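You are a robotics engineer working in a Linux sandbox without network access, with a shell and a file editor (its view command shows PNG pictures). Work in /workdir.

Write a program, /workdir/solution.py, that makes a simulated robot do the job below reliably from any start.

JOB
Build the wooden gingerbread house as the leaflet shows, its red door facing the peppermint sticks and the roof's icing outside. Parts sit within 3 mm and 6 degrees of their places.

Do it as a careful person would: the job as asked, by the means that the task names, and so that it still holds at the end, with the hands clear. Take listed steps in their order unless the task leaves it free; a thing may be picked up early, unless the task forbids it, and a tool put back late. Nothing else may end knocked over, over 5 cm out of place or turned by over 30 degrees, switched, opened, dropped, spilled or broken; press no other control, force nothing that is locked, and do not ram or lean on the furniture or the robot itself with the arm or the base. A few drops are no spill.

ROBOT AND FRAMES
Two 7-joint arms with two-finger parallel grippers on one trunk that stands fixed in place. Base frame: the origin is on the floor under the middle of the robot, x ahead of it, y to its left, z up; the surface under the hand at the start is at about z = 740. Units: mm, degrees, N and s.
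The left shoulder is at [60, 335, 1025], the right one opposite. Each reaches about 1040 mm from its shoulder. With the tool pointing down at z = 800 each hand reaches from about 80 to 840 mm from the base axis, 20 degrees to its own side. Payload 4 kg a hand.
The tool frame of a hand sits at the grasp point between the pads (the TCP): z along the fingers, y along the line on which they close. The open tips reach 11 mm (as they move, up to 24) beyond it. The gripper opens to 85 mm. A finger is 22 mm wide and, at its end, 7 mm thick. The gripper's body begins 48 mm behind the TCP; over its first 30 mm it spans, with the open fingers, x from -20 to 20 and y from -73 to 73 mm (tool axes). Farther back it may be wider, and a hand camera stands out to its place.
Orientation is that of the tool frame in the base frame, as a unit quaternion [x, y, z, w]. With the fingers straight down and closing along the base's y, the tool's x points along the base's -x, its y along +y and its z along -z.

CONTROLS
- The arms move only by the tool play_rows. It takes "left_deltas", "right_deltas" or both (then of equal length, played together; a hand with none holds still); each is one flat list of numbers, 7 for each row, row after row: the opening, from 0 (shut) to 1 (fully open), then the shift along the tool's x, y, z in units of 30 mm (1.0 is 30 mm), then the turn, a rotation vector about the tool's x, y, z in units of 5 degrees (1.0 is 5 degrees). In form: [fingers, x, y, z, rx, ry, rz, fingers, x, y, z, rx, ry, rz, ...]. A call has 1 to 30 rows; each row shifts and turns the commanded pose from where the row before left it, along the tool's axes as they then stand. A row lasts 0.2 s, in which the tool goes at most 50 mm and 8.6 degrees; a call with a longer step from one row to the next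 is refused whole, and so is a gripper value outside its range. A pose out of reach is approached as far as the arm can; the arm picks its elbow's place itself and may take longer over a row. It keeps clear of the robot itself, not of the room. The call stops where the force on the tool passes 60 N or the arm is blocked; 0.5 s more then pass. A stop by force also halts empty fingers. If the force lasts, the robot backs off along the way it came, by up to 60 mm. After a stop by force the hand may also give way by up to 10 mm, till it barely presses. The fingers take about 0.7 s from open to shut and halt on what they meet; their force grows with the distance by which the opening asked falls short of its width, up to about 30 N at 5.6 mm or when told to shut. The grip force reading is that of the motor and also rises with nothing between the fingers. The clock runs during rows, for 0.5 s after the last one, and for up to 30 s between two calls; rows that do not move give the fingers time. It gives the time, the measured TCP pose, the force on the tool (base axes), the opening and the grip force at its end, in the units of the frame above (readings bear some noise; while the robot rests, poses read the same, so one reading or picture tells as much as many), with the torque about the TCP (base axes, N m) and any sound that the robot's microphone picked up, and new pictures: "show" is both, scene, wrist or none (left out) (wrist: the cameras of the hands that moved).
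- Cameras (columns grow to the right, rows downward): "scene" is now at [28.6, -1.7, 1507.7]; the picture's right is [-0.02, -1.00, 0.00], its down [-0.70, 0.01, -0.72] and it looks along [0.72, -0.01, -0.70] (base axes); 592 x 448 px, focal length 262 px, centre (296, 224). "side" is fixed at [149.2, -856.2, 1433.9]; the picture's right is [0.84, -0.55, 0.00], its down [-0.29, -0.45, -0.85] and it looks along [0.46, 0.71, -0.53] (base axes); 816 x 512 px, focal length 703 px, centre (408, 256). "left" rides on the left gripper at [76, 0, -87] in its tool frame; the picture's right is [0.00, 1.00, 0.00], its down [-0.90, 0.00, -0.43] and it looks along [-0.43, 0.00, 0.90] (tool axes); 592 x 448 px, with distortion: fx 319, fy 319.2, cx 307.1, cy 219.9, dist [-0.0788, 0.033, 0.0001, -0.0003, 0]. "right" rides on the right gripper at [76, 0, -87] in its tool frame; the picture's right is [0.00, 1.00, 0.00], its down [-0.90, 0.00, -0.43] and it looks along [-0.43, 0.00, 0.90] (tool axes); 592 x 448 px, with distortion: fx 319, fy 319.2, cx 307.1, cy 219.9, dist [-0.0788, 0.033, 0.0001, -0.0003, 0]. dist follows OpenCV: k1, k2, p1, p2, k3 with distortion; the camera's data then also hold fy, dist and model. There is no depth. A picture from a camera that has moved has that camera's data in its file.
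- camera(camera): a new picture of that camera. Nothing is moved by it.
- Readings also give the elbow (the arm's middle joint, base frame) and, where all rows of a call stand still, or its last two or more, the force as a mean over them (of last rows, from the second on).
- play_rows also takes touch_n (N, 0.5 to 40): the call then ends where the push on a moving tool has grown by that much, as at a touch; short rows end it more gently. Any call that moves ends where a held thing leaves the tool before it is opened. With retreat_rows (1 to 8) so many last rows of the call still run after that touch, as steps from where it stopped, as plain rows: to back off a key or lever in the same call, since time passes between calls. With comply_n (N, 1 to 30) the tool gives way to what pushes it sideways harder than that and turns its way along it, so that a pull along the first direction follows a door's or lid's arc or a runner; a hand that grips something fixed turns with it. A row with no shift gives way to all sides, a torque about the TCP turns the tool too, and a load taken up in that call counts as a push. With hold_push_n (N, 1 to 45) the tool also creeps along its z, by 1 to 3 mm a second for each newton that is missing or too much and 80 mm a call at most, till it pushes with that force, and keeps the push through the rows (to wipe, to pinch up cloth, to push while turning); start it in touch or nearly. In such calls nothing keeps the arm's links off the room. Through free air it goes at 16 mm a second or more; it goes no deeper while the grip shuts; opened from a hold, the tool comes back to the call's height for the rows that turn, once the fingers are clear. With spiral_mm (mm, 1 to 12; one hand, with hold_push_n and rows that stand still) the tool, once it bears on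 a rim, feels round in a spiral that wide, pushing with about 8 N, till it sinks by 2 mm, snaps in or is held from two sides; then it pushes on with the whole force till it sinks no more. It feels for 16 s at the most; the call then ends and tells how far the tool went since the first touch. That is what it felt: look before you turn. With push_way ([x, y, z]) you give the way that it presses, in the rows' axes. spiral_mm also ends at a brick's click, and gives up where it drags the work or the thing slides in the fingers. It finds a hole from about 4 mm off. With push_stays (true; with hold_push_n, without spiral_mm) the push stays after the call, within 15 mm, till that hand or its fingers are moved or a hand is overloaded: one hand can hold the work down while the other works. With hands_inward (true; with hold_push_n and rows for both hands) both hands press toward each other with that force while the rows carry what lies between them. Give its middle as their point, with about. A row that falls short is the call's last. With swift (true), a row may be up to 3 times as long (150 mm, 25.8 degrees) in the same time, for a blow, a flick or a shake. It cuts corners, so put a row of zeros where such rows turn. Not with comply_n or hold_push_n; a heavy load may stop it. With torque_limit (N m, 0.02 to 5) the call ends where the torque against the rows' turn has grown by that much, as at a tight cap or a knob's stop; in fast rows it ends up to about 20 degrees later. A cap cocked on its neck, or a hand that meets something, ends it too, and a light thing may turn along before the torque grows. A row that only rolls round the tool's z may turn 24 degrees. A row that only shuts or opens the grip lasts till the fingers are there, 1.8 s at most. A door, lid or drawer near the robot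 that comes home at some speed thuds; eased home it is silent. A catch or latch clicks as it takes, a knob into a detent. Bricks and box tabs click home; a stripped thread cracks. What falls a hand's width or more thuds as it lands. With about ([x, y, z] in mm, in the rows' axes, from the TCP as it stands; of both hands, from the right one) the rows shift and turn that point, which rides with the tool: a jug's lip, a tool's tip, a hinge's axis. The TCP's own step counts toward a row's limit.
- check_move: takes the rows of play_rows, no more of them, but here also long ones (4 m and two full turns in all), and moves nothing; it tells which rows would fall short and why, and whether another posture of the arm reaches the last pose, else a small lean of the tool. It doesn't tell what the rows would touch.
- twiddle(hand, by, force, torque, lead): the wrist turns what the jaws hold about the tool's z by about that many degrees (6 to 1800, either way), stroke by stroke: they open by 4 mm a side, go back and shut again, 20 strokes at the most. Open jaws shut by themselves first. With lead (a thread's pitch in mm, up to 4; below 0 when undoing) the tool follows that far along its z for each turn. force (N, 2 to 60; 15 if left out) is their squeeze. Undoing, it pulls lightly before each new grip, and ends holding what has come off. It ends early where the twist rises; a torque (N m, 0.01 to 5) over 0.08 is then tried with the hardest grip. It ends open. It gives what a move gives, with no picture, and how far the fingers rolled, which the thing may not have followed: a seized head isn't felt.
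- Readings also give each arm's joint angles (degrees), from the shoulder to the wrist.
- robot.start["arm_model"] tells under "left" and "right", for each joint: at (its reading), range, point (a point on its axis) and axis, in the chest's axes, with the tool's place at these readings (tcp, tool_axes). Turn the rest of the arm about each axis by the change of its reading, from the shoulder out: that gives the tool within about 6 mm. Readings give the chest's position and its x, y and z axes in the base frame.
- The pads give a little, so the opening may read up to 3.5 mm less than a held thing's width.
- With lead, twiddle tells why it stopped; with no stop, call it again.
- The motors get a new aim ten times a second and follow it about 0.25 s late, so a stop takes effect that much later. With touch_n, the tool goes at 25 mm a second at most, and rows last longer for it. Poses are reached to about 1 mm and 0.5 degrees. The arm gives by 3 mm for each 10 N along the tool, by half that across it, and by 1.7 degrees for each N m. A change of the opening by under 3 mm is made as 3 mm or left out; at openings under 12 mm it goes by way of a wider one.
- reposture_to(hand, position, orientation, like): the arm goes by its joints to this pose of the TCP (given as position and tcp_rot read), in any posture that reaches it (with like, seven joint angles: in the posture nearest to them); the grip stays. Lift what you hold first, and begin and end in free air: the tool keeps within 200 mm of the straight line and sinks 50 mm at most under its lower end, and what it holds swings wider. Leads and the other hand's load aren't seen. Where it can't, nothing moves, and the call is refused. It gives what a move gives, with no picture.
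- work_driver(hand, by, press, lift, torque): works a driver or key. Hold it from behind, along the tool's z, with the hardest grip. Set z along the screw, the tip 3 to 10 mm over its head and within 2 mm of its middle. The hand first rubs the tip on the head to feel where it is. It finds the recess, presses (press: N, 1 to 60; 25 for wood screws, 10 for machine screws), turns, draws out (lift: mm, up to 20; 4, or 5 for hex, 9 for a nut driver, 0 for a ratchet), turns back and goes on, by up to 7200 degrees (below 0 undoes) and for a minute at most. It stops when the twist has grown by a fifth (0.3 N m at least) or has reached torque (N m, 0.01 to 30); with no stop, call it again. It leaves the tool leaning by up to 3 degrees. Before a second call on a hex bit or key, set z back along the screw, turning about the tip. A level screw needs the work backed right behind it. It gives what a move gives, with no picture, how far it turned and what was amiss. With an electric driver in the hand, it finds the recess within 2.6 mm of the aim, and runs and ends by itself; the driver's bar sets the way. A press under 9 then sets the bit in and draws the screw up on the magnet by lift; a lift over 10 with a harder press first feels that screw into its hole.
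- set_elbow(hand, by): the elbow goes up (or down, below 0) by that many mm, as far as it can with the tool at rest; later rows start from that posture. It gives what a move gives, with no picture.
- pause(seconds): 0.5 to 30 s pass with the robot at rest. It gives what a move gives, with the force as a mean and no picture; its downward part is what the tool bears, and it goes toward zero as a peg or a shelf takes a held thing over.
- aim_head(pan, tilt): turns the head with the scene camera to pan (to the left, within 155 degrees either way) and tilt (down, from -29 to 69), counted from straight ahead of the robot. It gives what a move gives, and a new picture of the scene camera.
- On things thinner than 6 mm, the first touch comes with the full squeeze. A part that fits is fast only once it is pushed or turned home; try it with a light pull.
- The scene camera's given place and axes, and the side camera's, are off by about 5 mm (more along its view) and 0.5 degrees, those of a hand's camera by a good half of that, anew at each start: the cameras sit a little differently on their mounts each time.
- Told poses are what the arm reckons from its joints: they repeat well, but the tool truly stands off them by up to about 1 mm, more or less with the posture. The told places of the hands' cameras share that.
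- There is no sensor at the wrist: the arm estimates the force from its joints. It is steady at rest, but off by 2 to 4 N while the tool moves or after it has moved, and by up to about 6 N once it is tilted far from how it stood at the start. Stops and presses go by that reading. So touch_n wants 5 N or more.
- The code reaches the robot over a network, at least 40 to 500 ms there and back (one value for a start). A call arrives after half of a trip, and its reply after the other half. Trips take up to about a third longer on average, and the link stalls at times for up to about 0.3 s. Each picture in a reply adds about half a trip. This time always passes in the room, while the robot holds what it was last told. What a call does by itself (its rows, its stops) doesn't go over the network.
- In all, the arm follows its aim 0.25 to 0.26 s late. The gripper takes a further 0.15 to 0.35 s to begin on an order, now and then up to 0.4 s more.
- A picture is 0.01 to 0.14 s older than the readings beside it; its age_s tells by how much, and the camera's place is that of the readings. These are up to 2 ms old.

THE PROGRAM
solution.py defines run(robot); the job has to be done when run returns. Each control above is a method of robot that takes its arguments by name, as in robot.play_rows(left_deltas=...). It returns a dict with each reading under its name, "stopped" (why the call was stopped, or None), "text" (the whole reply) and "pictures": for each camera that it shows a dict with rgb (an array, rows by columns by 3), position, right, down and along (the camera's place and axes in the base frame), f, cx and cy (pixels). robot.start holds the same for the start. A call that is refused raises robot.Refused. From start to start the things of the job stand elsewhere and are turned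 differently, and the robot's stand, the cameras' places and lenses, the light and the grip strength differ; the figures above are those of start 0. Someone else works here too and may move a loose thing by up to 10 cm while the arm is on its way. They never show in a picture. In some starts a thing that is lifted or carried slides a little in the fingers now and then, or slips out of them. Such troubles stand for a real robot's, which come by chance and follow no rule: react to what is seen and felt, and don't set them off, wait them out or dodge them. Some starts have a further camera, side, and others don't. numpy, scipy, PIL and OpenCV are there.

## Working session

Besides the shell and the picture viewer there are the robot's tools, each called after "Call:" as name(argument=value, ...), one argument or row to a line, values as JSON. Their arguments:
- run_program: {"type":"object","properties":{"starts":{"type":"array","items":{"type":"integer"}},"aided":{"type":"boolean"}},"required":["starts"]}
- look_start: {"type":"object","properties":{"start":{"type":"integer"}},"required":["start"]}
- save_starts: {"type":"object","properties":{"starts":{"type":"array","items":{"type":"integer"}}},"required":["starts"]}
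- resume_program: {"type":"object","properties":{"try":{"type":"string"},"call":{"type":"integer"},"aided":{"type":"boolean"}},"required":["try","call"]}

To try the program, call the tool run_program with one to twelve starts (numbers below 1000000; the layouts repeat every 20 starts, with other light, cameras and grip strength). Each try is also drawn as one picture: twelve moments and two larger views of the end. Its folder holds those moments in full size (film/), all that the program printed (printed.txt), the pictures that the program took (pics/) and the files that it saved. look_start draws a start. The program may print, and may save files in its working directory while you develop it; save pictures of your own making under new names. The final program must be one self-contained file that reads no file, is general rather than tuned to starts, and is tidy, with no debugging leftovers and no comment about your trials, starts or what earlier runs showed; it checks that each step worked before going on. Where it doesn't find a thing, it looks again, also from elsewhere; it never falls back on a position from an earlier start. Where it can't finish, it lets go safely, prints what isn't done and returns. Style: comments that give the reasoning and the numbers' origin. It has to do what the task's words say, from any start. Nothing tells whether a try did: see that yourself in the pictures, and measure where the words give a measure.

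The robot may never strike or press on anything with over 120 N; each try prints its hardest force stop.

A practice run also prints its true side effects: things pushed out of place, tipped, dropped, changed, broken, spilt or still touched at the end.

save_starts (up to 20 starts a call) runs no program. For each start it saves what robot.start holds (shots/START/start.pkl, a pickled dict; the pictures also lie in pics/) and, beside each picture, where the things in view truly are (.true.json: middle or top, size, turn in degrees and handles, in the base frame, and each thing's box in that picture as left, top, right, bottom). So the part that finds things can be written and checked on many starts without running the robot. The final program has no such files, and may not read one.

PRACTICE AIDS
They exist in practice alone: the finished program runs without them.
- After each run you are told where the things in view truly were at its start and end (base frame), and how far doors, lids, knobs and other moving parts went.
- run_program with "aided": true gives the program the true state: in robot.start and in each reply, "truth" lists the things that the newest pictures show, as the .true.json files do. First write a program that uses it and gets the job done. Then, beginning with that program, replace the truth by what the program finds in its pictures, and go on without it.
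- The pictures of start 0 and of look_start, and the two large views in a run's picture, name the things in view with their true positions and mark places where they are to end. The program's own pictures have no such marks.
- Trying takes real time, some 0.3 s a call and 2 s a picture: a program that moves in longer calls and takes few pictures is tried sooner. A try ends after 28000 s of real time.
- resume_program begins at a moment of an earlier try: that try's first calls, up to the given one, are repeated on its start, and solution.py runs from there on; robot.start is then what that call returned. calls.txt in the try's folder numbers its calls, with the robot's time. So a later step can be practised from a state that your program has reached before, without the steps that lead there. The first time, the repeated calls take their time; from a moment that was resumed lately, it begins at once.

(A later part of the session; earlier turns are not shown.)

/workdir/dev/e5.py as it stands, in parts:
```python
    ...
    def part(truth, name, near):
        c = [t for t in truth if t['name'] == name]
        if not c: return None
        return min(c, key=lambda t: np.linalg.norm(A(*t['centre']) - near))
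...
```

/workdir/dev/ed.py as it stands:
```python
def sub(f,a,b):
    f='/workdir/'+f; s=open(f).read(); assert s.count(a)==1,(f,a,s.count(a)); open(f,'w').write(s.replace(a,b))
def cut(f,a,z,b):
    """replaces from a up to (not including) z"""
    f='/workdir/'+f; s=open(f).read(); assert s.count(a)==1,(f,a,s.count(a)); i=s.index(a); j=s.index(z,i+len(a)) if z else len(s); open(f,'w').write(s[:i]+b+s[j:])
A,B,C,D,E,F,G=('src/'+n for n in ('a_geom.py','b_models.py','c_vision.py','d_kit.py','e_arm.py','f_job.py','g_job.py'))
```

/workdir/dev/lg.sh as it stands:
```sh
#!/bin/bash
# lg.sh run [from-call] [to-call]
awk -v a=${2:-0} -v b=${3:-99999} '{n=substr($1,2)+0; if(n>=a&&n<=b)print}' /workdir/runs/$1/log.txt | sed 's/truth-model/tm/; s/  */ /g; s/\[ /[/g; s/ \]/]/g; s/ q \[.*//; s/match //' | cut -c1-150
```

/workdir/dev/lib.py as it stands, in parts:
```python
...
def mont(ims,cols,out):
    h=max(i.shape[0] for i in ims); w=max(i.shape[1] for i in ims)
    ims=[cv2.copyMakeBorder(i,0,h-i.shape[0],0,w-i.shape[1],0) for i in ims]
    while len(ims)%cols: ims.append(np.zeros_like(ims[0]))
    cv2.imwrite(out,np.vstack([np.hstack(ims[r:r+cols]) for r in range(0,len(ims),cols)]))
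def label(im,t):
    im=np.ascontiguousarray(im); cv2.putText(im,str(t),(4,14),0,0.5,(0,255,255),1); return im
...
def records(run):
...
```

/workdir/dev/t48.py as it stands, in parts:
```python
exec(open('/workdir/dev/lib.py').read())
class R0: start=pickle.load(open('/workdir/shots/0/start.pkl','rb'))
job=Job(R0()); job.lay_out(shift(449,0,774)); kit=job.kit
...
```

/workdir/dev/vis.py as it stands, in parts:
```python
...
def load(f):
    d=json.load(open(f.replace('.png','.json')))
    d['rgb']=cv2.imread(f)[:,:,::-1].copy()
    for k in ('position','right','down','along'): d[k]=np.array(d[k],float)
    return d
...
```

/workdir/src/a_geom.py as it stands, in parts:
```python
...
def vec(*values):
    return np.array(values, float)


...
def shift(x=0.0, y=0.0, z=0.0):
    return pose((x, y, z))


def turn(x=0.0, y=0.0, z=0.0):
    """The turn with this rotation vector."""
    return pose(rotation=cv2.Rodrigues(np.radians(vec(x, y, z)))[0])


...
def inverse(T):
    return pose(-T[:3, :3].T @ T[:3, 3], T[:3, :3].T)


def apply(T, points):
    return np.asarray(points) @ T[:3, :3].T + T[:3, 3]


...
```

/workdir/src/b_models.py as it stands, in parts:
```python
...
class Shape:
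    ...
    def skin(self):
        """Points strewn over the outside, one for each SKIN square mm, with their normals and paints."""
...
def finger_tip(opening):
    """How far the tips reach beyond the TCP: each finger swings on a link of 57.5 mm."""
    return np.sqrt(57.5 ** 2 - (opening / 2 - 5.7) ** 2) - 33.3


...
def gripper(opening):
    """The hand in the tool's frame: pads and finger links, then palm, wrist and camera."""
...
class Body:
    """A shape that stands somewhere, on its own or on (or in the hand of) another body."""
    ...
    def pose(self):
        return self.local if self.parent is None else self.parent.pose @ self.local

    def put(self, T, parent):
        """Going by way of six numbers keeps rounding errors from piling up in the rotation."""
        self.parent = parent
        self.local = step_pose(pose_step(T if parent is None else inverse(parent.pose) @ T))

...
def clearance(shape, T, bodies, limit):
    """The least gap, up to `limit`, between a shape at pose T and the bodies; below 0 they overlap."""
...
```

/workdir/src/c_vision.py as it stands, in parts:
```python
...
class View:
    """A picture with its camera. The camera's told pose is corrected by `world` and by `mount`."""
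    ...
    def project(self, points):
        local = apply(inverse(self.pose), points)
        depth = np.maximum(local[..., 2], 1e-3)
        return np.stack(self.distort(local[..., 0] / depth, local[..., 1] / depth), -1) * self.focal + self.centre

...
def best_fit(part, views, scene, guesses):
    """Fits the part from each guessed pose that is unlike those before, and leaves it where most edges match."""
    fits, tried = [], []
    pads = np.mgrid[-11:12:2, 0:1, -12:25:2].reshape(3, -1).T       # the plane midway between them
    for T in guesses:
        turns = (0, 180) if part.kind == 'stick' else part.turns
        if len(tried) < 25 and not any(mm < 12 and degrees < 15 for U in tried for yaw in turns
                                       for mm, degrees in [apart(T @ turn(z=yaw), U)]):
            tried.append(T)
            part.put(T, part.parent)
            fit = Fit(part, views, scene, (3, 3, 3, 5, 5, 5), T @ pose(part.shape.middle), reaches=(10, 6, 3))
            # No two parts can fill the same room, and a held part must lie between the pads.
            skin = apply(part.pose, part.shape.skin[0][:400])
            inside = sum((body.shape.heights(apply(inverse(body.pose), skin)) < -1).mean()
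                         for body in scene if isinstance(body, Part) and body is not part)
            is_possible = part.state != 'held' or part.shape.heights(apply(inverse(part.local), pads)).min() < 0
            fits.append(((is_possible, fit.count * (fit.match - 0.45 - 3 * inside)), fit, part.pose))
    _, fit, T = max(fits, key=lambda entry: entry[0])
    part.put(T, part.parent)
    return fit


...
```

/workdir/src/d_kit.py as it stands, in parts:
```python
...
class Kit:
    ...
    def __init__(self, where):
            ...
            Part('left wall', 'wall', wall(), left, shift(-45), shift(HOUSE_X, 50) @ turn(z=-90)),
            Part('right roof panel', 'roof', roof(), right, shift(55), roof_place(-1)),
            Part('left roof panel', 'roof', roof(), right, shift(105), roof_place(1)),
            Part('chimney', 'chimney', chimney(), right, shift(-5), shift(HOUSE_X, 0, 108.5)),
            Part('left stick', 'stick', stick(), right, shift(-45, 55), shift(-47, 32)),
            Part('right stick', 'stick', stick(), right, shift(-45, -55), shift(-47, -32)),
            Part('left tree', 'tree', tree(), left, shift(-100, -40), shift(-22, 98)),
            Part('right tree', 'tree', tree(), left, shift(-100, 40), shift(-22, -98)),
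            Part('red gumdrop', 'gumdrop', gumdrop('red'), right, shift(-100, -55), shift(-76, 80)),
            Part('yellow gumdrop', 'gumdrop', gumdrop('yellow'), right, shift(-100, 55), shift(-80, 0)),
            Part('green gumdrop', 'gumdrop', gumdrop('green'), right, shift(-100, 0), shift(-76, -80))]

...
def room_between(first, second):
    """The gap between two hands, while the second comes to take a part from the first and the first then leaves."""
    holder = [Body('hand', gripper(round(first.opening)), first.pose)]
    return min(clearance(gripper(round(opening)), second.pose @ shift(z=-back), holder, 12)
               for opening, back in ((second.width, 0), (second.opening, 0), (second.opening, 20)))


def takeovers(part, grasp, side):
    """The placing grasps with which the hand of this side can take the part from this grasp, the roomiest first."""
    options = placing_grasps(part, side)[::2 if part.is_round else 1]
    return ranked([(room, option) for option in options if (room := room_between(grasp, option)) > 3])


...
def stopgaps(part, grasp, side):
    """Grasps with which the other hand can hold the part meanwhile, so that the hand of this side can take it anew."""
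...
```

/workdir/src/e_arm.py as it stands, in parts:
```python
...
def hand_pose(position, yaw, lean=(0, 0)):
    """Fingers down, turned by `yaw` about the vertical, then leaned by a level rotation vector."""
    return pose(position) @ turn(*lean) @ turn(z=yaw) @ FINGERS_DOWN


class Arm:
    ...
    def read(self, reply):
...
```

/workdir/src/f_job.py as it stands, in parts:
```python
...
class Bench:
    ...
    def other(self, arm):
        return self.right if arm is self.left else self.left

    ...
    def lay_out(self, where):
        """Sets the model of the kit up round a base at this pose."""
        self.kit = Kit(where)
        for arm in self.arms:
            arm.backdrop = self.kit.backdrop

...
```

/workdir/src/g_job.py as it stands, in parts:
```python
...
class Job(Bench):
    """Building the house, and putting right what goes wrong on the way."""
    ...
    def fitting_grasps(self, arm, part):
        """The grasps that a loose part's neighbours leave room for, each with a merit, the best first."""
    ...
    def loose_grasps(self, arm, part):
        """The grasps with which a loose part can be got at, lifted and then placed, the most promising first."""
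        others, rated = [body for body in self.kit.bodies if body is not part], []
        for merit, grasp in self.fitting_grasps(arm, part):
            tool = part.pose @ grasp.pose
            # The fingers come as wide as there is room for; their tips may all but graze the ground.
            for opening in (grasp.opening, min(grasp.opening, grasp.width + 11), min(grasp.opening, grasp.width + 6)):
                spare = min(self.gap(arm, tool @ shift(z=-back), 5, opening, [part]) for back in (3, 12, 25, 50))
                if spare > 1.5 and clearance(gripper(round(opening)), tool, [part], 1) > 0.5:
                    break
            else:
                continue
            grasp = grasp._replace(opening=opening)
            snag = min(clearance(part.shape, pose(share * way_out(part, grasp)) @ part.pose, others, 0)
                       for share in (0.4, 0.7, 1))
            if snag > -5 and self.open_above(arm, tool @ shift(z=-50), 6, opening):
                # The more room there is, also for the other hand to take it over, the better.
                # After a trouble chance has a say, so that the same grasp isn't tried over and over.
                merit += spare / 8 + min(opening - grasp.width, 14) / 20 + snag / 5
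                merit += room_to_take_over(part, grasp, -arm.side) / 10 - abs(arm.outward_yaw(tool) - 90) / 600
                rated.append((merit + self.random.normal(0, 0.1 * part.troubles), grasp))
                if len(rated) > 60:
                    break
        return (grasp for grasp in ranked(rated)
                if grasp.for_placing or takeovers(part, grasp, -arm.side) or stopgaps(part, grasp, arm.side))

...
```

```bash
cd /workdir && k=$(grep "PRACTICE DROP red" runs/031_start143/log.txt | head -1 | sed 's/^\[\([0-9]*\).*/\1/'); dev/lg.sh 031_start143 $k 2000 | grep "best red\|TROUBLE in hand\|GRASP\|set_down\|fetch\|insert" | sed 's/red gumdrop //; s/TROUBLE in hand_over/T/' | cut -c1-120 | awk '!/best/{if(b)print b; b=""; print; next} {if(!b)print; b=$0}' | head -44; echo; dev/lg.sh 033_start149 713 2000 | grep "best red\|TROUBLE in hand\|GRASP\|set_down\|fetch\|insert" | sed 's/red gumdrop //; s/TROUBLE in hand_over/T/' | cut -c1-120 | awk '!/best/{if(b)print b; b=""; print; next} {if(!b)print; b=$0}' | head -26; sed -n '/^def gumdrop/,/^$/p' src/b_models.py
```

```text
[684 1253] TROUBLE in insert practice drop
[696 1273] best 0.95 n 129 at [421.92 -154.71 782.37] tilt 93 tm [0.08 -0.29 0.63] yaw 91.0 tilt 94
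[708 1299] best 0.81 n 211 at [421.98 -154.91 782.41] tilt 93 tm [0.02 -0.09 0.59] yaw 91.0 tilt 94
[721 1324] fetch red gumdrop
[725 1333] GRASP w 22/40 tip [-7. 3. 7.] yaw -199 lean [-1. -3.] 
[739 1358] best 0.36 n 116 at [399.58 -28.75 902.53] tilt 48 tm [-0.58 -1.25 0.47] yaw -76.0 tilt 48
[739 1358] best 0.33 n 70 at [406.67 -27.85 906.34] tilt 69 tm [-7.67 -2.15 -3.34] yaw -76.0 tilt 48
[740 1363] T the is not seen in the fingers
[754 1393] best 0.28 n 105 at [401.15 -29.87 901.99] tilt 58 tm [-0.15 -0.13 1.01] yaw -99.0 tilt 57
[754 1393] best 0.42 n 55 at [396.68 -29.14 900.78] tilt 58 tm [4.32 -0.86 2.22] yaw -99.0 tilt 57
[755 1400] T the has moved in the fingers
[760 1413] T the hands cannot meet to pass the red gumdrop
[760 1413] T the hands cannot meet to pass the red gumdrop
[760 1413] set_down right
[791 1469] best 0.21 n 226 at [460.21 -148.09 784.04] tilt 92 tm [-6.21 3.09 -5.04] yaw 144.0 tilt 77
[791 1469] best 0.76 n 198 at [454.08 -144.59 778.94] tilt 75 tm [-0.08 -0.41 0.06] yaw 144.0 tilt 77
[791 1469] fetch red gumdrop
[795 1486] GRASP w 22/40 tip [-3. -4. 7.] yaw -91 lean [-15. 0.] 
[810 1514] best 0.46 n 130 at [398.71 -28.52 902.62] tilt 48 tm [0.29 -0.48 0.38] yaw -67.0 tilt 48
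[810 1514] best 0.48 n 138 at [398.77 -28.44 902.63] tilt 48 tm [0.23 -0.56 0.37] yaw -67.0 tilt 48
[813 1522] GRASP w 21/36 tip [-1. 1. 6.] yaw 0 lean [-47. -0.] placing
[818 1532] T the fingers did not get hold of the red gumdrop
[829 1549] best 0.34 n 111 at [400.15 -33.93 899.17] tilt 58 tm [-0.15 -0.07 0.83] yaw -89.0 tilt 56
[829 1549] best 0.57 n 65 at [395.01 -33.49 897.72] tilt 64 tm [4.99 -0.51 2.28] yaw -89.0 tilt 56
[830 1556] T the has moved in the fingers
[844 1585] best 0.40 n 72 at [400.87 -29.08 904.] tilt 93 tm [5.13 1.08 -1.] yaw -41.0 tilt 46
[844 1585] best 0.50 n 54 at [410.2 -24.21 904.7] tilt 98 tm [-4.2 -3.79 -1.7] yaw -41.0 tilt 46
[845 1592] T the is not seen in the fingers
[857 1615] best 0.34 n 59 at [397.18 229.37 903.17] tilt 82 tm [-3.18 3.63 0.83] yaw -135.0 tilt 148
[857 1615] best 0.62 n 112 at [394.49 233.96 904.54] tilt 145 tm [-0.49 -0.96 -0.54] yaw -135.0 tilt 148
[858 1621] T the has moved in the fingers
[860 1625] set_down right
[895 1692] best 0.73 n 187 at [454.33 -144.62 778.61] tilt 76 tm [-0.33 -0.38 0.39] yaw 169.0 tilt 77
[895 1692] best 0.76 n 192 at [454.34 -144.64 778.65] tilt 75 tm [-0.34 -0.36 0.35] yaw 169.0 tilt 77
[895 1692] fetch red gumdrop
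[899 1709] GRASP w 22/40 tip [-4. 2. 13.] yaw -94 lean [0. 19.] 
[913 1734] best 0.63 n 97 at [398.04 -31.41 943.33] tilt 94 tm [-1.04 -0.59 0.67] yaw 122.0 tilt 93
[913 1734] best 0.65 n 110 at [398.03 -31.35 943.38] tilt 93 tm [-1.03 -0.65 0.62] yaw 122.0 tilt 93
[916 1741] GRASP w 8/24 tip [-0. -10. -13.] yaw 8 lean [-52. -1.] 
[940 1776] best 0.86 n 93 at [399.34 -29.25 903.61] tilt 60 tm [-0.34 -0.75 -0.61] yaw 58.0 tilt 58
[940 1776] best 0.86 n 93 at [399.34 -29.25 903.61] tilt 60 tm [-0.34 -0.75 -0.61] yaw 58.0 tilt 58
[943 1779] GRASP w 21/36 tip [0. -1. 6.] yaw -63 lean [44. 20.] placing
[957 1802] insert right red gumdrop
[988 1852] GRASP w 21/36 tip [0. -1. 6.] yaw -90 lean [-12. -0.] placing

[713 1171] set_down right
[745 1256] best 0.24 n 200 at [461.64 -295.13 788.91] tilt 138 tm [-7.64 0.13 -5.91] yaw -161.0 tilt 131
[745 1256] best 0.75 n 181 at [454.51 -295.16 782.07] tilt 132 tm [-0.51 0.16 0.93] yaw -161.0 tilt 131
[745 1256] fetch red gumdrop
[750 1277] GRASP w 22/40 tip [-1. -3. 15.] yaw -268 lean [-18. -1.] 
[767 1306] best 0.67 n 111 at [399.14 -48.7 962.26] tilt 76 tm [-1.14 -0.3 0.74] yaw -1.0 tilt 77
[767 1306] best 0.67 n 108 at [399.13 -48.62 962.24] tilt 76 tm [-1.13 -0.38 0.76] yaw -1.0 tilt 77
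[770 1314] GRASP w 21/36 tip [-1. 1. 6.] yaw 158 lean [-71. -2.] placing
[777 1327] T the fingers did not get hold of the red gumdrop
[788 1342] best 0.41 n 113 at [400.14 77.18 941.99] tilt 81 tm [-3.14 -4.18 4.01] yaw -25.0 tilt 40
[788 1342] best 0.74 n 70 at [398.1 73.14 947.] tilt 52 tm [-1.1 -0.14 -1.] yaw -25.0 tilt 40
[789 1348] T the has moved in the fingers
[805 1380] best 0.65 n 71 at [400.77 -179.65 903.46] tilt 45 tm [-0.77 0.65 -0.46] yaw 4.0 tilt 32
[805 1380] best 0.94 n 63 at [399.9 -179.21 902.69] tilt 30 tm [0.1 0.21 0.31] yaw 4.0 tilt 32
[806 1386] T the has moved in the fingers
[822 1415] T the left elbow would meet the wall
[825 1422] set_down right
[859 1485] best 0.78 n 175 at [454.39 -304.52 778.59] tilt 76 tm [-0.39 -0.48 0.41] yaw -13.0 tilt 77
[859 1485] best 0.75 n 176 at [454.33 -304.57 778.61] tilt 77 tm [-0.33 -0.43 0.39] yaw -13.0 tilt 77
[859 1485] fetch red gumdrop
[863 1501] GRASP w 22/40 tip [-1. -2. 0.] yaw -91 lean [13. -0.] 
[877 1522] best 0.87 n 105 at [398.51 -178.08 902.67] tilt 45 tm [-0.51 -0.92 0.33] yaw -41.0 tilt 46
[877 1522] best 0.87 n 105 at [398.51 -178.08 902.67] tilt 45 tm [-0.51 -0.92 0.33] yaw -41.0 tilt 46
[880 1525] GRASP w 21/36 tip [-1. 1. 6.] yaw -2 lean [-44. -0.] placing
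[893 1542] insert left red gumdrop
[925 1588] GRASP w 21/36 tip [0. -1. 6.] yaw -90 lean [-12. -0.] placing
def gumdrop(colour):
    return Shape([turned('oak', (3, -11.5), (4, -10.5), (4, 0)),
                  turned(colour, (11, 0), (10.4, 14), (9, 18.6), (5.5, 20.5))], spacing=1)
```

```bash
cd /workdir && dev/lg.sh 031_start143 810 818 | grep -v "best" | cut -c1-118 | tail -12; dev/lg.sh 033_start149 770 777 | grep "move" | cut -c1-100;  dev/lg.sh 030_start139 949 953 | grep "move" | cut -c1-100; cat > /tmp/t.py <<'EOF'
exec(open('/workdir/dev/lib.py').read())
ims=[]
for run,ks in (('031_start143',(737,739,808,810,813)),('033_start149',(765,767,770))):
    R=records(run)
    for k in ks:
        n,kw,r=R[k]
        if n!='camera': print(k,n); continue
        p=list(r['pictures'].values())[0]; v=View(p); t=[w for w in r['truth'] if w['name']=='red gumdrop'][0]
        u=v.project(np.array(t['centre'],float)).astype(int); h=70
        im=cv2.getRectSubPix(p['rgb'][:,:,::-1].copy(),(2*h,2*h),tuple(map(float,u)))
        ims.append(label(cv2.resize((255*(im/255.)**0.7).astype(np.uint8),(320,320),interpolation=cv2.INTER_CUBIC),'%d %s'%(k,kw['camera'])))
mont(ims,4,'v/a.png')
EOF
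python /tmp/t.py
```

```text
[811 1521] move left at [399.46 22.42 951.46] err [-0.17 -0.17 0.27] 0.16 w 36.0
[813 1522] fit red gumdrop 0.54 n 154 [-0.07 -0.07 0.05 0.02 -0.1 -0.07] tm [0.2 -0.66 0.41] yaw -67.0 tilt 48
[813 1522] fit red gumdrop 0.82 n 51 [-0.08 -0.01 -0.05 -0. 0. 0.] tm [0.12 -0.68 0.36] yaw -67.0 tilt 48
[813 1522] GRASP w 21/36 tip [-1. 1. 6.] yaw 0 lean [-47. -0.] placing
[813 1522] take left red gumdrop
[814 1524] move left at [400.24 22.33 950.84] err [0.4 -0.45 -0.27] 0.12 w 36.0
[815 1527] move left 10 at [399.89 -1.87 927.94] err [-0.17 0.74 0.91] 0.34 w 36.0
[816 1528] move left 10 TOUCH at [400.49 -5.87 925.04] err [0.36 3.99 4.89] 0.34 w 36.0
[817 1530] move left at [398.55 27.03 953.54] err [-1.25 0.62 -1.02] 0.33 w 36.0
[817 1530] TROUBLE in take the fingers did not get hold of the red gumdrop
[818 1532] move left at [397.63 70.63 995.55] err [-0.2 0.07 0.72] 0.11 w 36.0
[818 1532] TROUBLE in hand_over the fingers did not get hold of the red gumdrop
[771 1315] move left at [395.61 17.65 983.4] err [-0.13 -0.64 -0.49] 0.28 w 35.9
[772 1317] move left 10 at [395.56 -15.25 972.58] err [-1.06 -0.35 -0.21] 0.23 w 35.9
[773 1319] move left 10 at [397.05 -23.65 970.18] err [0.18 0.73 0.55] 0.50 w 36.3
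[774 1321] move left at [394.14 -24.85 977.18] err [-2.9 -1.2 7.] 1.20 w 4.3
[775 1324] move left at [390.24 -26.55 985.38] err [-3.9 -1.7 8.2] 1.45 w 36.7
[776 1325] move left at [401.73 25.44 972.1] err [6.1 2.42 -13.37] 2.66 w 36.3
[777 1327] move left at [399.02 81.74 993.93] err [0.43 0.21 0.73] 0.39 w 36.3
[950 1554] move left at [331.01 -187.31 956.93] err [-0.49 -0.48 -0.52] 0.15 w 35.6
[951 1556] move left 10 at [342.51 -205.17 934.43] err [1.17 1.48 4.1] 0.61 w 36.3
[952 1557] move left 10 TOUCH at [344.68 -210.08 931.93] err [0.53 2.23 9.34] 0.94 w 36.3
[953 1559] move left at [330.73 -183.81 961.34] err [0.63 0.18 0.01] 0.21 w 36.3
```

View /workdir/v/a.png

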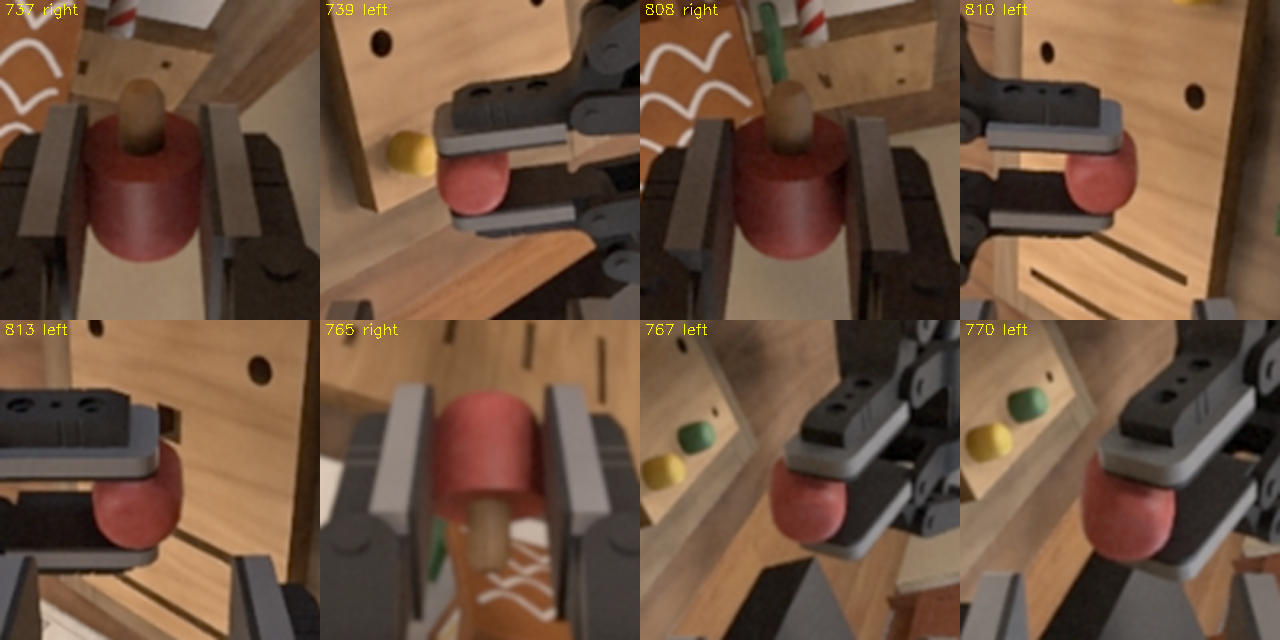

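```bash
cd /workdir && sed -n '/^def gripper/,/^def knuckles/p' src/b_models.py | head -50; sed -n '/^def clearance/,/^$/p' src/b_models.py; cat > /tmp/t.py <<'EOF'
exec(open('/workdir/dev/lib.py').read())
def tool(r,a): return pose(r[a+'_position'],Rotation.from_quat(r[a+'_tcp_rot']).as_matrix())
for run,k,g,t in (('031_start143',816,'right','left'),('033_start149',773,'right','left'),('030_start139',952,'right','left'),('033_start149',883,'right','left')):
    R=records(run); r=R[k][2]; G=tool(r,g); T=tool(r,t)
    tr=[w for w in [x for x in R[:k] if x[0]=='camera'][-1][2]['truth'] if 'gumdrop' in w['name'] and w['centre'][2]>850][0]
    rel=inverse(G)@T
    print(run,k,'taker in giver: pos',rel[:3,3].round(1),'x',rel[:3,0].round(2),'y',rel[:3,1].round(2),'z',rel[:3,2].round(2),'drop in giver',apply(inverse(G),np.array(tr['centre'],float)).round(1),'force',r[t+'_force'],r[g+'_force'],
          'gap %.1f'%clearance(gripper(36),T,[Body('h',gripper(21),G)],12))
print(finger_tip(21),finger_tip(36))
EOF
python /tmp/t.py
```

```text
def gripper(opening):
    """The hand in the tool's frame: pads and finger links, then palm, wrist and camera."""
    y, tip = opening / 2, finger_tip(opening)
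    knuckle = vec(y + 7.5, tip - 44.5)
    heel = knuckle + (18, -6.5)
    crank = vec(30.6, -83.8)
    swing = np.radians(46) * (1 - opening / 85)
    crank_end = crank + 31.8 * vec(np.cos(swing - 0.13), np.sin(swing - 0.13))
    pieces = [(rectangle(y, y + 6.5, tip - 37.5, tip), 11),
              (rectangle(y + 6.5, y + 10.5, tip - 37.5, tip - 8), 8),
              ([(y + 1.5, tip - 37.5), (y + 10.5, tip - 30), heel + (6, 3), heel + (3, -6), (y + 1.5, tip - 50)], 13.5),
              link(vec(13.2, -77.8), knuckle, 12, 39), link(crank_end, heel, 12, 27), link(crank, crank_end, 14, 27)]
    solids = [prism('hand', np.array(outline, float) * (side, 1), -half, half)
              for outline, half in pieces for side in (1, -1)]
    solids += [box('hand', (-16, 16), (-24, 24), (-100, -49)), box('hand', (-30, 30), (-38, 38), (-100, -75)),
               turned('hand', (39, -135), (39, -97), sides=10), turned('hand', (48, -340), (48, -135), sides=10),
               box('hand', (-57, -33), (-15, 15), (-122, -80)), box('hand', (30, 83), (-47, 47), (-160, -133)),
               box('hand', (63, 98), (-15, 15), (-118, -88))]
    return Shape(solids, spacing=1)


@functools.lru_cache(maxsize=None)
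def knuckles(opening):
def clearance(shape, T, bodies, limit):
    """The least gap, up to `limit`, between a shape at pose T and the bodies; below 0 they overlap."""
    back = inverse(T)
    for body in bodies:
        relative = back @ body.pose
        middle = apply(relative, body.shape.middle)
        if np.linalg.norm(middle - np.clip(middle, shape.low, shape.high)) < body.shape.radius + max(limit, 0):
            limit = shape.gap(apply(relative, body.shape.frame), limit)
            limit = body.shape.gap(apply(inverse(relative), shape.frame), limit)
    return limit
031_start143 816 taker in giver: pos [-35.1   7.4  18.9] x [0.21 0.98 0.  ] y [ 0.01 -0.01  1.  ] z [ 0.98 -0.21 -0.02] drop in giver [-3.8  2.3 19.4] force [-0.4, -1.8, 4.0] [-0.4, -0.9, -2.2] gap -0.3
033_start149 773 taker in giver: pos [ 6.5  2.9 39.5] x [-0.01  0.98 -0.22] y [ 0.84 -0.11 -0.53] z [-0.54 -0.19 -0.82] drop in giver [-7.4 -1.  17.3] force [-3.9, 5.8, -0.9] [-0.3, -1.4, 0.7] gap -1.6
030_start139 952 taker in giver: pos [31.4 -4.4  9.3] x [-0.25 -0.97 -0.05] y [ 0.09 -0.08  0.99] z [-0.97  0.24  0.11] drop in giver [-1.  -0.9 17.4] force [-0.7, 2.8, 1.8] [1.9, -2.3, -2.5] gap -1.2
033_start149 883 taker in giver: pos [31.  -3.1 21.7] x [-0.21 -0.98  0.02] y [0.02 0.02 1.  ] z [-0.98  0.21  0.02] drop in giver [ 4.4 -0.2 21.6] force [-0.5, 4.5, -0.3] [-1.5, -0.6, -0.6] gap -0.8
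23.9993019154684 22.86903061296323
```

```bash
cd /workdir && cat > dev/t53.py <<'EOF'
exec(open('/workdir/dev/lib.py').read())
from scipy.spatial import ConvexHull
import sys
class R0: start=pickle.load(open('/workdir/shots/0/start.pkl','rb'))
job=Job(R0()); job.lay_out(shift(449,0,774)); kit=job.kit
for a in job.arms: a.hand.local=kit.board.pose@hand_pose((20,a.side*310,260),a.side*90)
for p in kit.parts: p.state='lost'
def rests(p):
    P=p.shape.corners; H=ConvexHull(P); c=p.shape.skin[0].mean(0); out=[]
    for eq,s in zip(H.equations,H.simplices):
        n=eq[:3]; q=c-(n@c+eq[3])*n; A=P[s]; w=np.linalg.lstsq(np.vstack([A.T,np.ones(3)]),np.r_[q,1],rcond=None)[0]
        key=np.array([n[2],np.hypot(n[0],n[1])]) if p.is_round else np.array([n[0] if p.kind=='roof' else abs(n[0]),abs(n[1]),n[2]])
        if w.min()>-0.02 and all(np.linalg.norm(key-k)>0.15 for k,_,_ in out) and -(n@c+eq[3])<(12 if p.kind in('gable','wall','roof','tree') else 99): out.append((key,n,eq[3]))
    return out
for i in map(int,sys.argv[1:]):
    p=kit.parts[i]; p.state='loose'; arm=job.right
    for key,n,d in rests(p):
      for yaw in (20,130):
        R=Rotation.align_vectors([[0,0,-1]],[n])[0].as_matrix(); T=turn(z=yaw)@pose(rotation=R); m=apply(T,p.shape.middle)
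        T=pose(vec(400-m[0],-250-m[1],772-d))@T; p.put(T,None); t=time.process_time()
        G=list(itertools.islice(job.loose_grasps(arm,p),4))
        def how(g):
            if g.for_placing: return 'P'
            o=takeovers(p,g,1)
            if o: return 'w%.0f T%.0f'%(g.width,room_between(g,o[0]))
            o=stopgaps(p,g,-1); return 'w%.0f S(w%.0f r%.0f n%d)'%(g.width,o[0].width,room_between(g,o[0]),len(o))
        print(p.kind,key.round(1),yaw,[how(g) for g in G],'%.0fs'%(time.process_time()-t),flush=True)
    p.state='lost'
EOF
export OMP_NUM_THREADS=1; time (python dev/t53.py 11 7 > /tmp/b0.txt 2>/dev/null & python dev/t53.py 0 2 4 6 9 > /tmp/b1.txt 2>/dev/null; wait); cat > /tmp/e.py <<'EOF'
exec(open('dev/ed.py').read())
sub(D, """    holder = [Body('hand', gripper(round(first.opening)), first.pose)]
""", """    holder = [Body('hand', gripper(round(opening)), first.pose) for opening in (first.width, first.opening)]
""")
sub(C, "fits.append(((is_possible, fit.count * (fit.match - 0.45 - 3 * inside)), fit, part.pose))",
       """# Where a part isn't, up to 0.45 of its edges are found by chance; a held one is known to be there.
            chance = 0.1 if part.state == 'held' else 0.45
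            fits.append(((is_possible, fit.count * (fit.match - chance - 3 * inside)), fit, part.pose))""")
EOF
python /tmp/e.py; time (python dev/t53.py 11 7 > /tmp/a0.txt 2>/dev/null & python dev/t53.py 0 2 4 6 9 > /tmp/a1.txt 2>/dev/null; wait); cat /tmp/b0.txt | tr -d "'"; echo AFTER; cat /tmp/a0.txt | tr -d "'"; diff <(sed 's/ [0-9]*s$//' /tmp/b1.txt) <(sed 's/ [0-9]*s$//' /tmp/a1.txt) | tr -d "'" | head -30; wc -l /tmp/a1.txt
```

```text
gumdrop [-0.5  0.8] 20 [P, P, w22 T4, w22 T4] 3s
gumdrop [-0.5  0.8] 130 [P, P, w22 T4, w22 T4] 3s
gumdrop [0. 1.] 20 [w22 T4, w22 T4, w22 T4, w22 T4] 3s
gumdrop [0. 1.] 130 [w22 T4, w22 T4, w22 T5, w22 T4] 3s
gumdrop [0.9 0.5] 20 [w22 T7, w22 T7, w22 T5, w22 T7] 3s
gumdrop [0.9 0.5] 130 [w22 T7, w22 T7, w22 T5, w22 T6] 3s
gumdrop [1. 0.] 20 [w22 T7, w22 T7, w22 T7, w22 T7] 3s
gumdrop [1. 0.] 130 [w22 T6, w22 T6, w22 T6, w22 T5] 3s
gumdrop [-1.  0.] 20 [P, P, P, P] 3s
gumdrop [-1.  0.] 130 [P, P, P, P] 3s
stick [-0.  1.] 20 [w12 T12, w12 T12, w12 T10, w12 T10] 3s
stick [-0.  1.] 130 [w12 T12, w12 T12, w12 T10, w12 T11] 3s
stick [-1.  0.] 20 [P, P, P, P] 3s
stick [-1.  0.] 130 [P, P, P, P] 3s
stick [1. 0.] 20 [w12 T12, w12 T12, w12 T12, w12 T12] 2s
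stick [1. 0.] 130 [w12 T12, w12 T12, w12 T12, w12 T12] 3s
AFTER
gumdrop [-0.5  0.8] 20 [P, P] 37s
gumdrop [-0.5  0.8] 130 [P, P] 40s
gumdrop [0. 1.] 20 [w8 T5, w22 S(w8 r5 n4), w22 S(w8 r5 n4)] 34s
gumdrop [0. 1.] 130 [w8 T5, w22 S(w8 r5 n4), w22 S(w8 r5 n4)] 35s
gumdrop [0.9 0.5] 20 [] 62s
gumdrop [0.9 0.5] 130 [] 62s
gumdrop [1. 0.] 20 [] 75s
gumdrop [1. 0.] 130 [] 75s
gumdrop [-1.  0.] 20 [P, P, P, P] 4s
gumdrop [-1.  0.] 130 [P, P, P, P] 4s
stick [-0.  1.] 20 [w12 T12, w12 T12, w12 T10, w12 T10] 4s
stick [-0.  1.] 130 [w12 T12, w12 T12, w12 T10, w12 T11] 5s
stick [-1.  0.] 20 [P, P, P, P] 4s
stick [-1.  0.] 130 [P, P, P, P] 4s
stick [1. 0.] 20 [w12 T12, w12 T12, w12 T12, w12 T12] 3s
stick [1. 0.] 130 [w12 T12, w12 T12, w12 T12, w12 T12] 3s
11,16c11,16
< chimney [ 1.  0. -0.] 20 [w32 T12, w32 T12, w32 T12, w32 T12]
< chimney [ 1.  0. -0.] 130 [w32 T12, w32 T12, w32 T12, w14 T12]
< chimney [ 0.  0. -1.] 20 [P, P, w30 S(w32 r5 n4), w30 S(w16 r9 n4)]
< chimney [ 0.  0. -1.] 130 [P, P, w30 S(w32 r5 n4), w32 S(w16 r12 n4)]
< chimney [0. 0. 1.] 20 [w16 T12, w16 T12, w16 T12, w32 T12]
< chimney [0. 0. 1.] 130 [w32 T12, w32 T12, w32 T12, w32 T12]
---
> chimney [ 1.  0. -0.] 20 [w14 T12, w14 T12, w14 T12, w14 T12]
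> chimney [ 1.  0. -0.] 130 [w14 T12, w14 T12, w14 T12, w14 T12]
> chimney [ 0.  0. -1.] 20 [P, P, w30 S(w32 r5 n4), w30 S(w16 r7 n4)]
> chimney [ 0.  0. -1.] 130 [P, P, w30 S(w32 r5 n4), w32 S(w16 r8 n4)]
> chimney [0. 0. 1.] 20 [w16 T12, w16 T12, w16 T12, w14 T12]
> chimney [0. 0. 1.] 130 [w14 T12, w16 T12, w14 T12, w14 T12]
18 /tmp/a1.txt
real	0m47.495s
user	1m12.450s
sys	0m0.140s

real	7m34.418s
user	8m0.697s
sys	0m0.144s
```

```bash
cd /workdir && cat > /tmp/e.py <<'EOF'
exec(open('dev/ed.py').read())
sub(G, """        for merit, grasp in self.fitting_grasps(arm, part):
            tool = part.pose @ grasp.pose
""", """        for merit, grasp in self.fitting_grasps(arm, part):
            # There are hundreds much alike, so only the best 30 of each width are looked into.
            if sum(other.width == grasp.width for _, other in rated) >= 30:
                continue
            tool = part.pose @ grasp.pose
""")
sub(G, """                if len(rated) > 60:
                    break
""", "")
EOF
python /tmp/e.py; export OMP_NUM_THREADS=1; time (python dev/t53.py 11 7 > /tmp/a0.txt 2>/dev/null & python dev/t53.py 0 2 4 6 9 > /tmp/a1.txt 2>/dev/null; wait); grep gumdrop /tmp/a0.txt | tr -d "'"; diff <(sed 's/ [0-9]*s$//' /tmp/b1.txt) <(sed 's/ [0-9]*s$//' /tmp/a1.txt) | tr -d "'" | grep '^>' | head -30; grep -o '[0-9]*s$' /tmp/a1.txt | tr '\n' ' '
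```

```text
gumdrop [-0.5  0.8] 20 [P, P] 21s
gumdrop [-0.5  0.8] 130 [P, P] 19s
gumdrop [0. 1.] 20 [w8 T8, w8 T7, w8 T8, w8 T7] 5s
gumdrop [0. 1.] 130 [w8 T8, w8 T7, w8 T5, w8 T6] 5s
gumdrop [0.9 0.5] 20 [w8 T8, w8 T9, w8 T9, w8 T7] 4s
gumdrop [0.9 0.5] 130 [w8 T8, w8 T8, w8 T7, w8 T9] 4s
gumdrop [1. 0.] 20 [w8 T6, w8 T6, w8 T6, w8 T6] 3s
gumdrop [1. 0.] 130 [w8 T6, w8 T6, w8 T6, w8 T6] 4s
gumdrop [-1.  0.] 20 [P, P, P, P] 3s
gumdrop [-1.  0.] 130 [P, P, P, P] 3s
> chimney [ 1.  0. -0.] 20 [w14 T12, w14 T12, w14 T12, w14 T12]
> chimney [ 1.  0. -0.] 130 [w14 T12, w14 T12, w14 T12, w14 T12]
> chimney [ 0.  0. -1.] 20 [P, P, w30 S(w32 r5 n4), w30 S(w16 r7 n4)]
> chimney [ 0.  0. -1.] 130 [P, P, w30 S(w32 r5 n4), w32 S(w16 r8 n4)]
> chimney [0. 0. 1.] 20 [w16 T12, w16 T12, w16 T12, w14 T12]
> chimney [0. 0. 1.] 130 [w14 T12, w16 T12, w14 T12, w14 T12]
0s 0s 2s 2s 2s 2s 2s 2s 2s 2s 2s 2s 3s 3s 2s 2s 0s 0s real	1m29.770s
user	2m0.856s
sys	0m0.245s
```

```bash
cd /workdir && ls && ls dev keep src && awk 'length>120' src/*.py && cat dev/mk.sh && cat dev/drop.py && wc -l src/*.py
```

```text
__pycache__
dev
keep
pics
runs
shots
solution.py
src
start0
v
dev:
P.json
base.py
both.sh
cal.py
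dbg.py
drop.py
e1.py
e2.py
e3.py
e4.py
e5.py
e6.py
e7.py
ed.py
found.pkl
hyb.py
last.py
lds.py
lg.sh
lib.py
logm.py
mk.sh
mkhold.py
mkload.py
mkload2.py
mksmp.py
mont.py
mounts.pkl
old_e_arm.py
pv.py
r1.py
r2.py
rec.py
replay.py
shapes.py
smp.py
smp2.py
t1.py
t10.py
t11.py
t12.py
t13.py
t14.py
t15.py
t16.py
t17.py
t18.py
t19.py
t2.py
t20.py
t21.py
t22.py
t23.py
t24.py
t25.py
t26.py
t27.py
t28.py
t29.py
t3.py
t30.py
t31.py
t32.py
t33.py
t34.py
t35.py
t36.py
t37.py
t38.py
t39.py
t4.py
t40.py
t41.py
t42.py
t43.py
t44.py
t45.py
t46.py
t47.py
t48.py
t49.py
t5.py
t50.py
t51.py
t52.py
t53.py
t6.py
t7.py
t8.py
t9.py
tr.py
vis.py
x1.py
x2.py

keep:
solution_022.py
src_022

src:
a_geom.py
b_models.py
c_vision.py
d_kit.py
e_arm.py
f_job.py
g_job.py
#!/bin/bash
# usage: mk.sh file...  -> solution.py from the library and these files
cd /workdir; cat src/[a-y]_*.py "$@" > solution.py; python -m py_compile solution.py && wc -l solution.py

# ======== dev only: practice drops
RNG = np.random.default_rng(int(time.time() * 1e6) % 2 ** 32)
DROP = set()
_travel = Job.travel
def _travel2(s, arm, goal, stay_high=False):
    if arm.load and arm.load.name in DROP:
        DROP.discard(arm.load.name)
        w = s.routes(arm, goal)[0][:-1]
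        k = int(RNG.integers(1, len(w)))
        poses = arm.steps(w[:k + 1], 22, 7.5)
        if len(poses) > 25: arm.move(*poses[:-25], step=23); poses = poses[-25:]
        d = arm.deltas(poses); rows = d[arm.name + '_deltas']
        for r in range(max(0, len(rows) - 21), len(rows), 7): rows[r] = (arm.grasp.width + 8) / 85
        part = arm.load; arm.load = None
        arm.read(s.robot.play_rows(**d))
        arm.grip(arm.grasp.width + 12)
        part.put(part.pose, None); part.state = 'lost'
        log('PRACTICE DROP', part.name, k, len(w), part.middle - s.kit.base.pose[:3, 3])
        raise Trouble('practice drop')
    return _travel(s, arm, goal, stay_high)
Job.travel = _travel2
_names = [p.name for p in Kit(np.eye(4)).parts]
DROP.update(RNG.choice(_names, 4, replace=False))
print('practice drops:', ', '.join(n for n in _names if n in DROP))
    79 src/a_geom.py
   346 src/b_models.py
   387 src/c_vision.py
   190 src/d_kit.py
   199 src/e_arm.py
   334 src/f_job.py
   534 src/g_job.py
  2069 total
```

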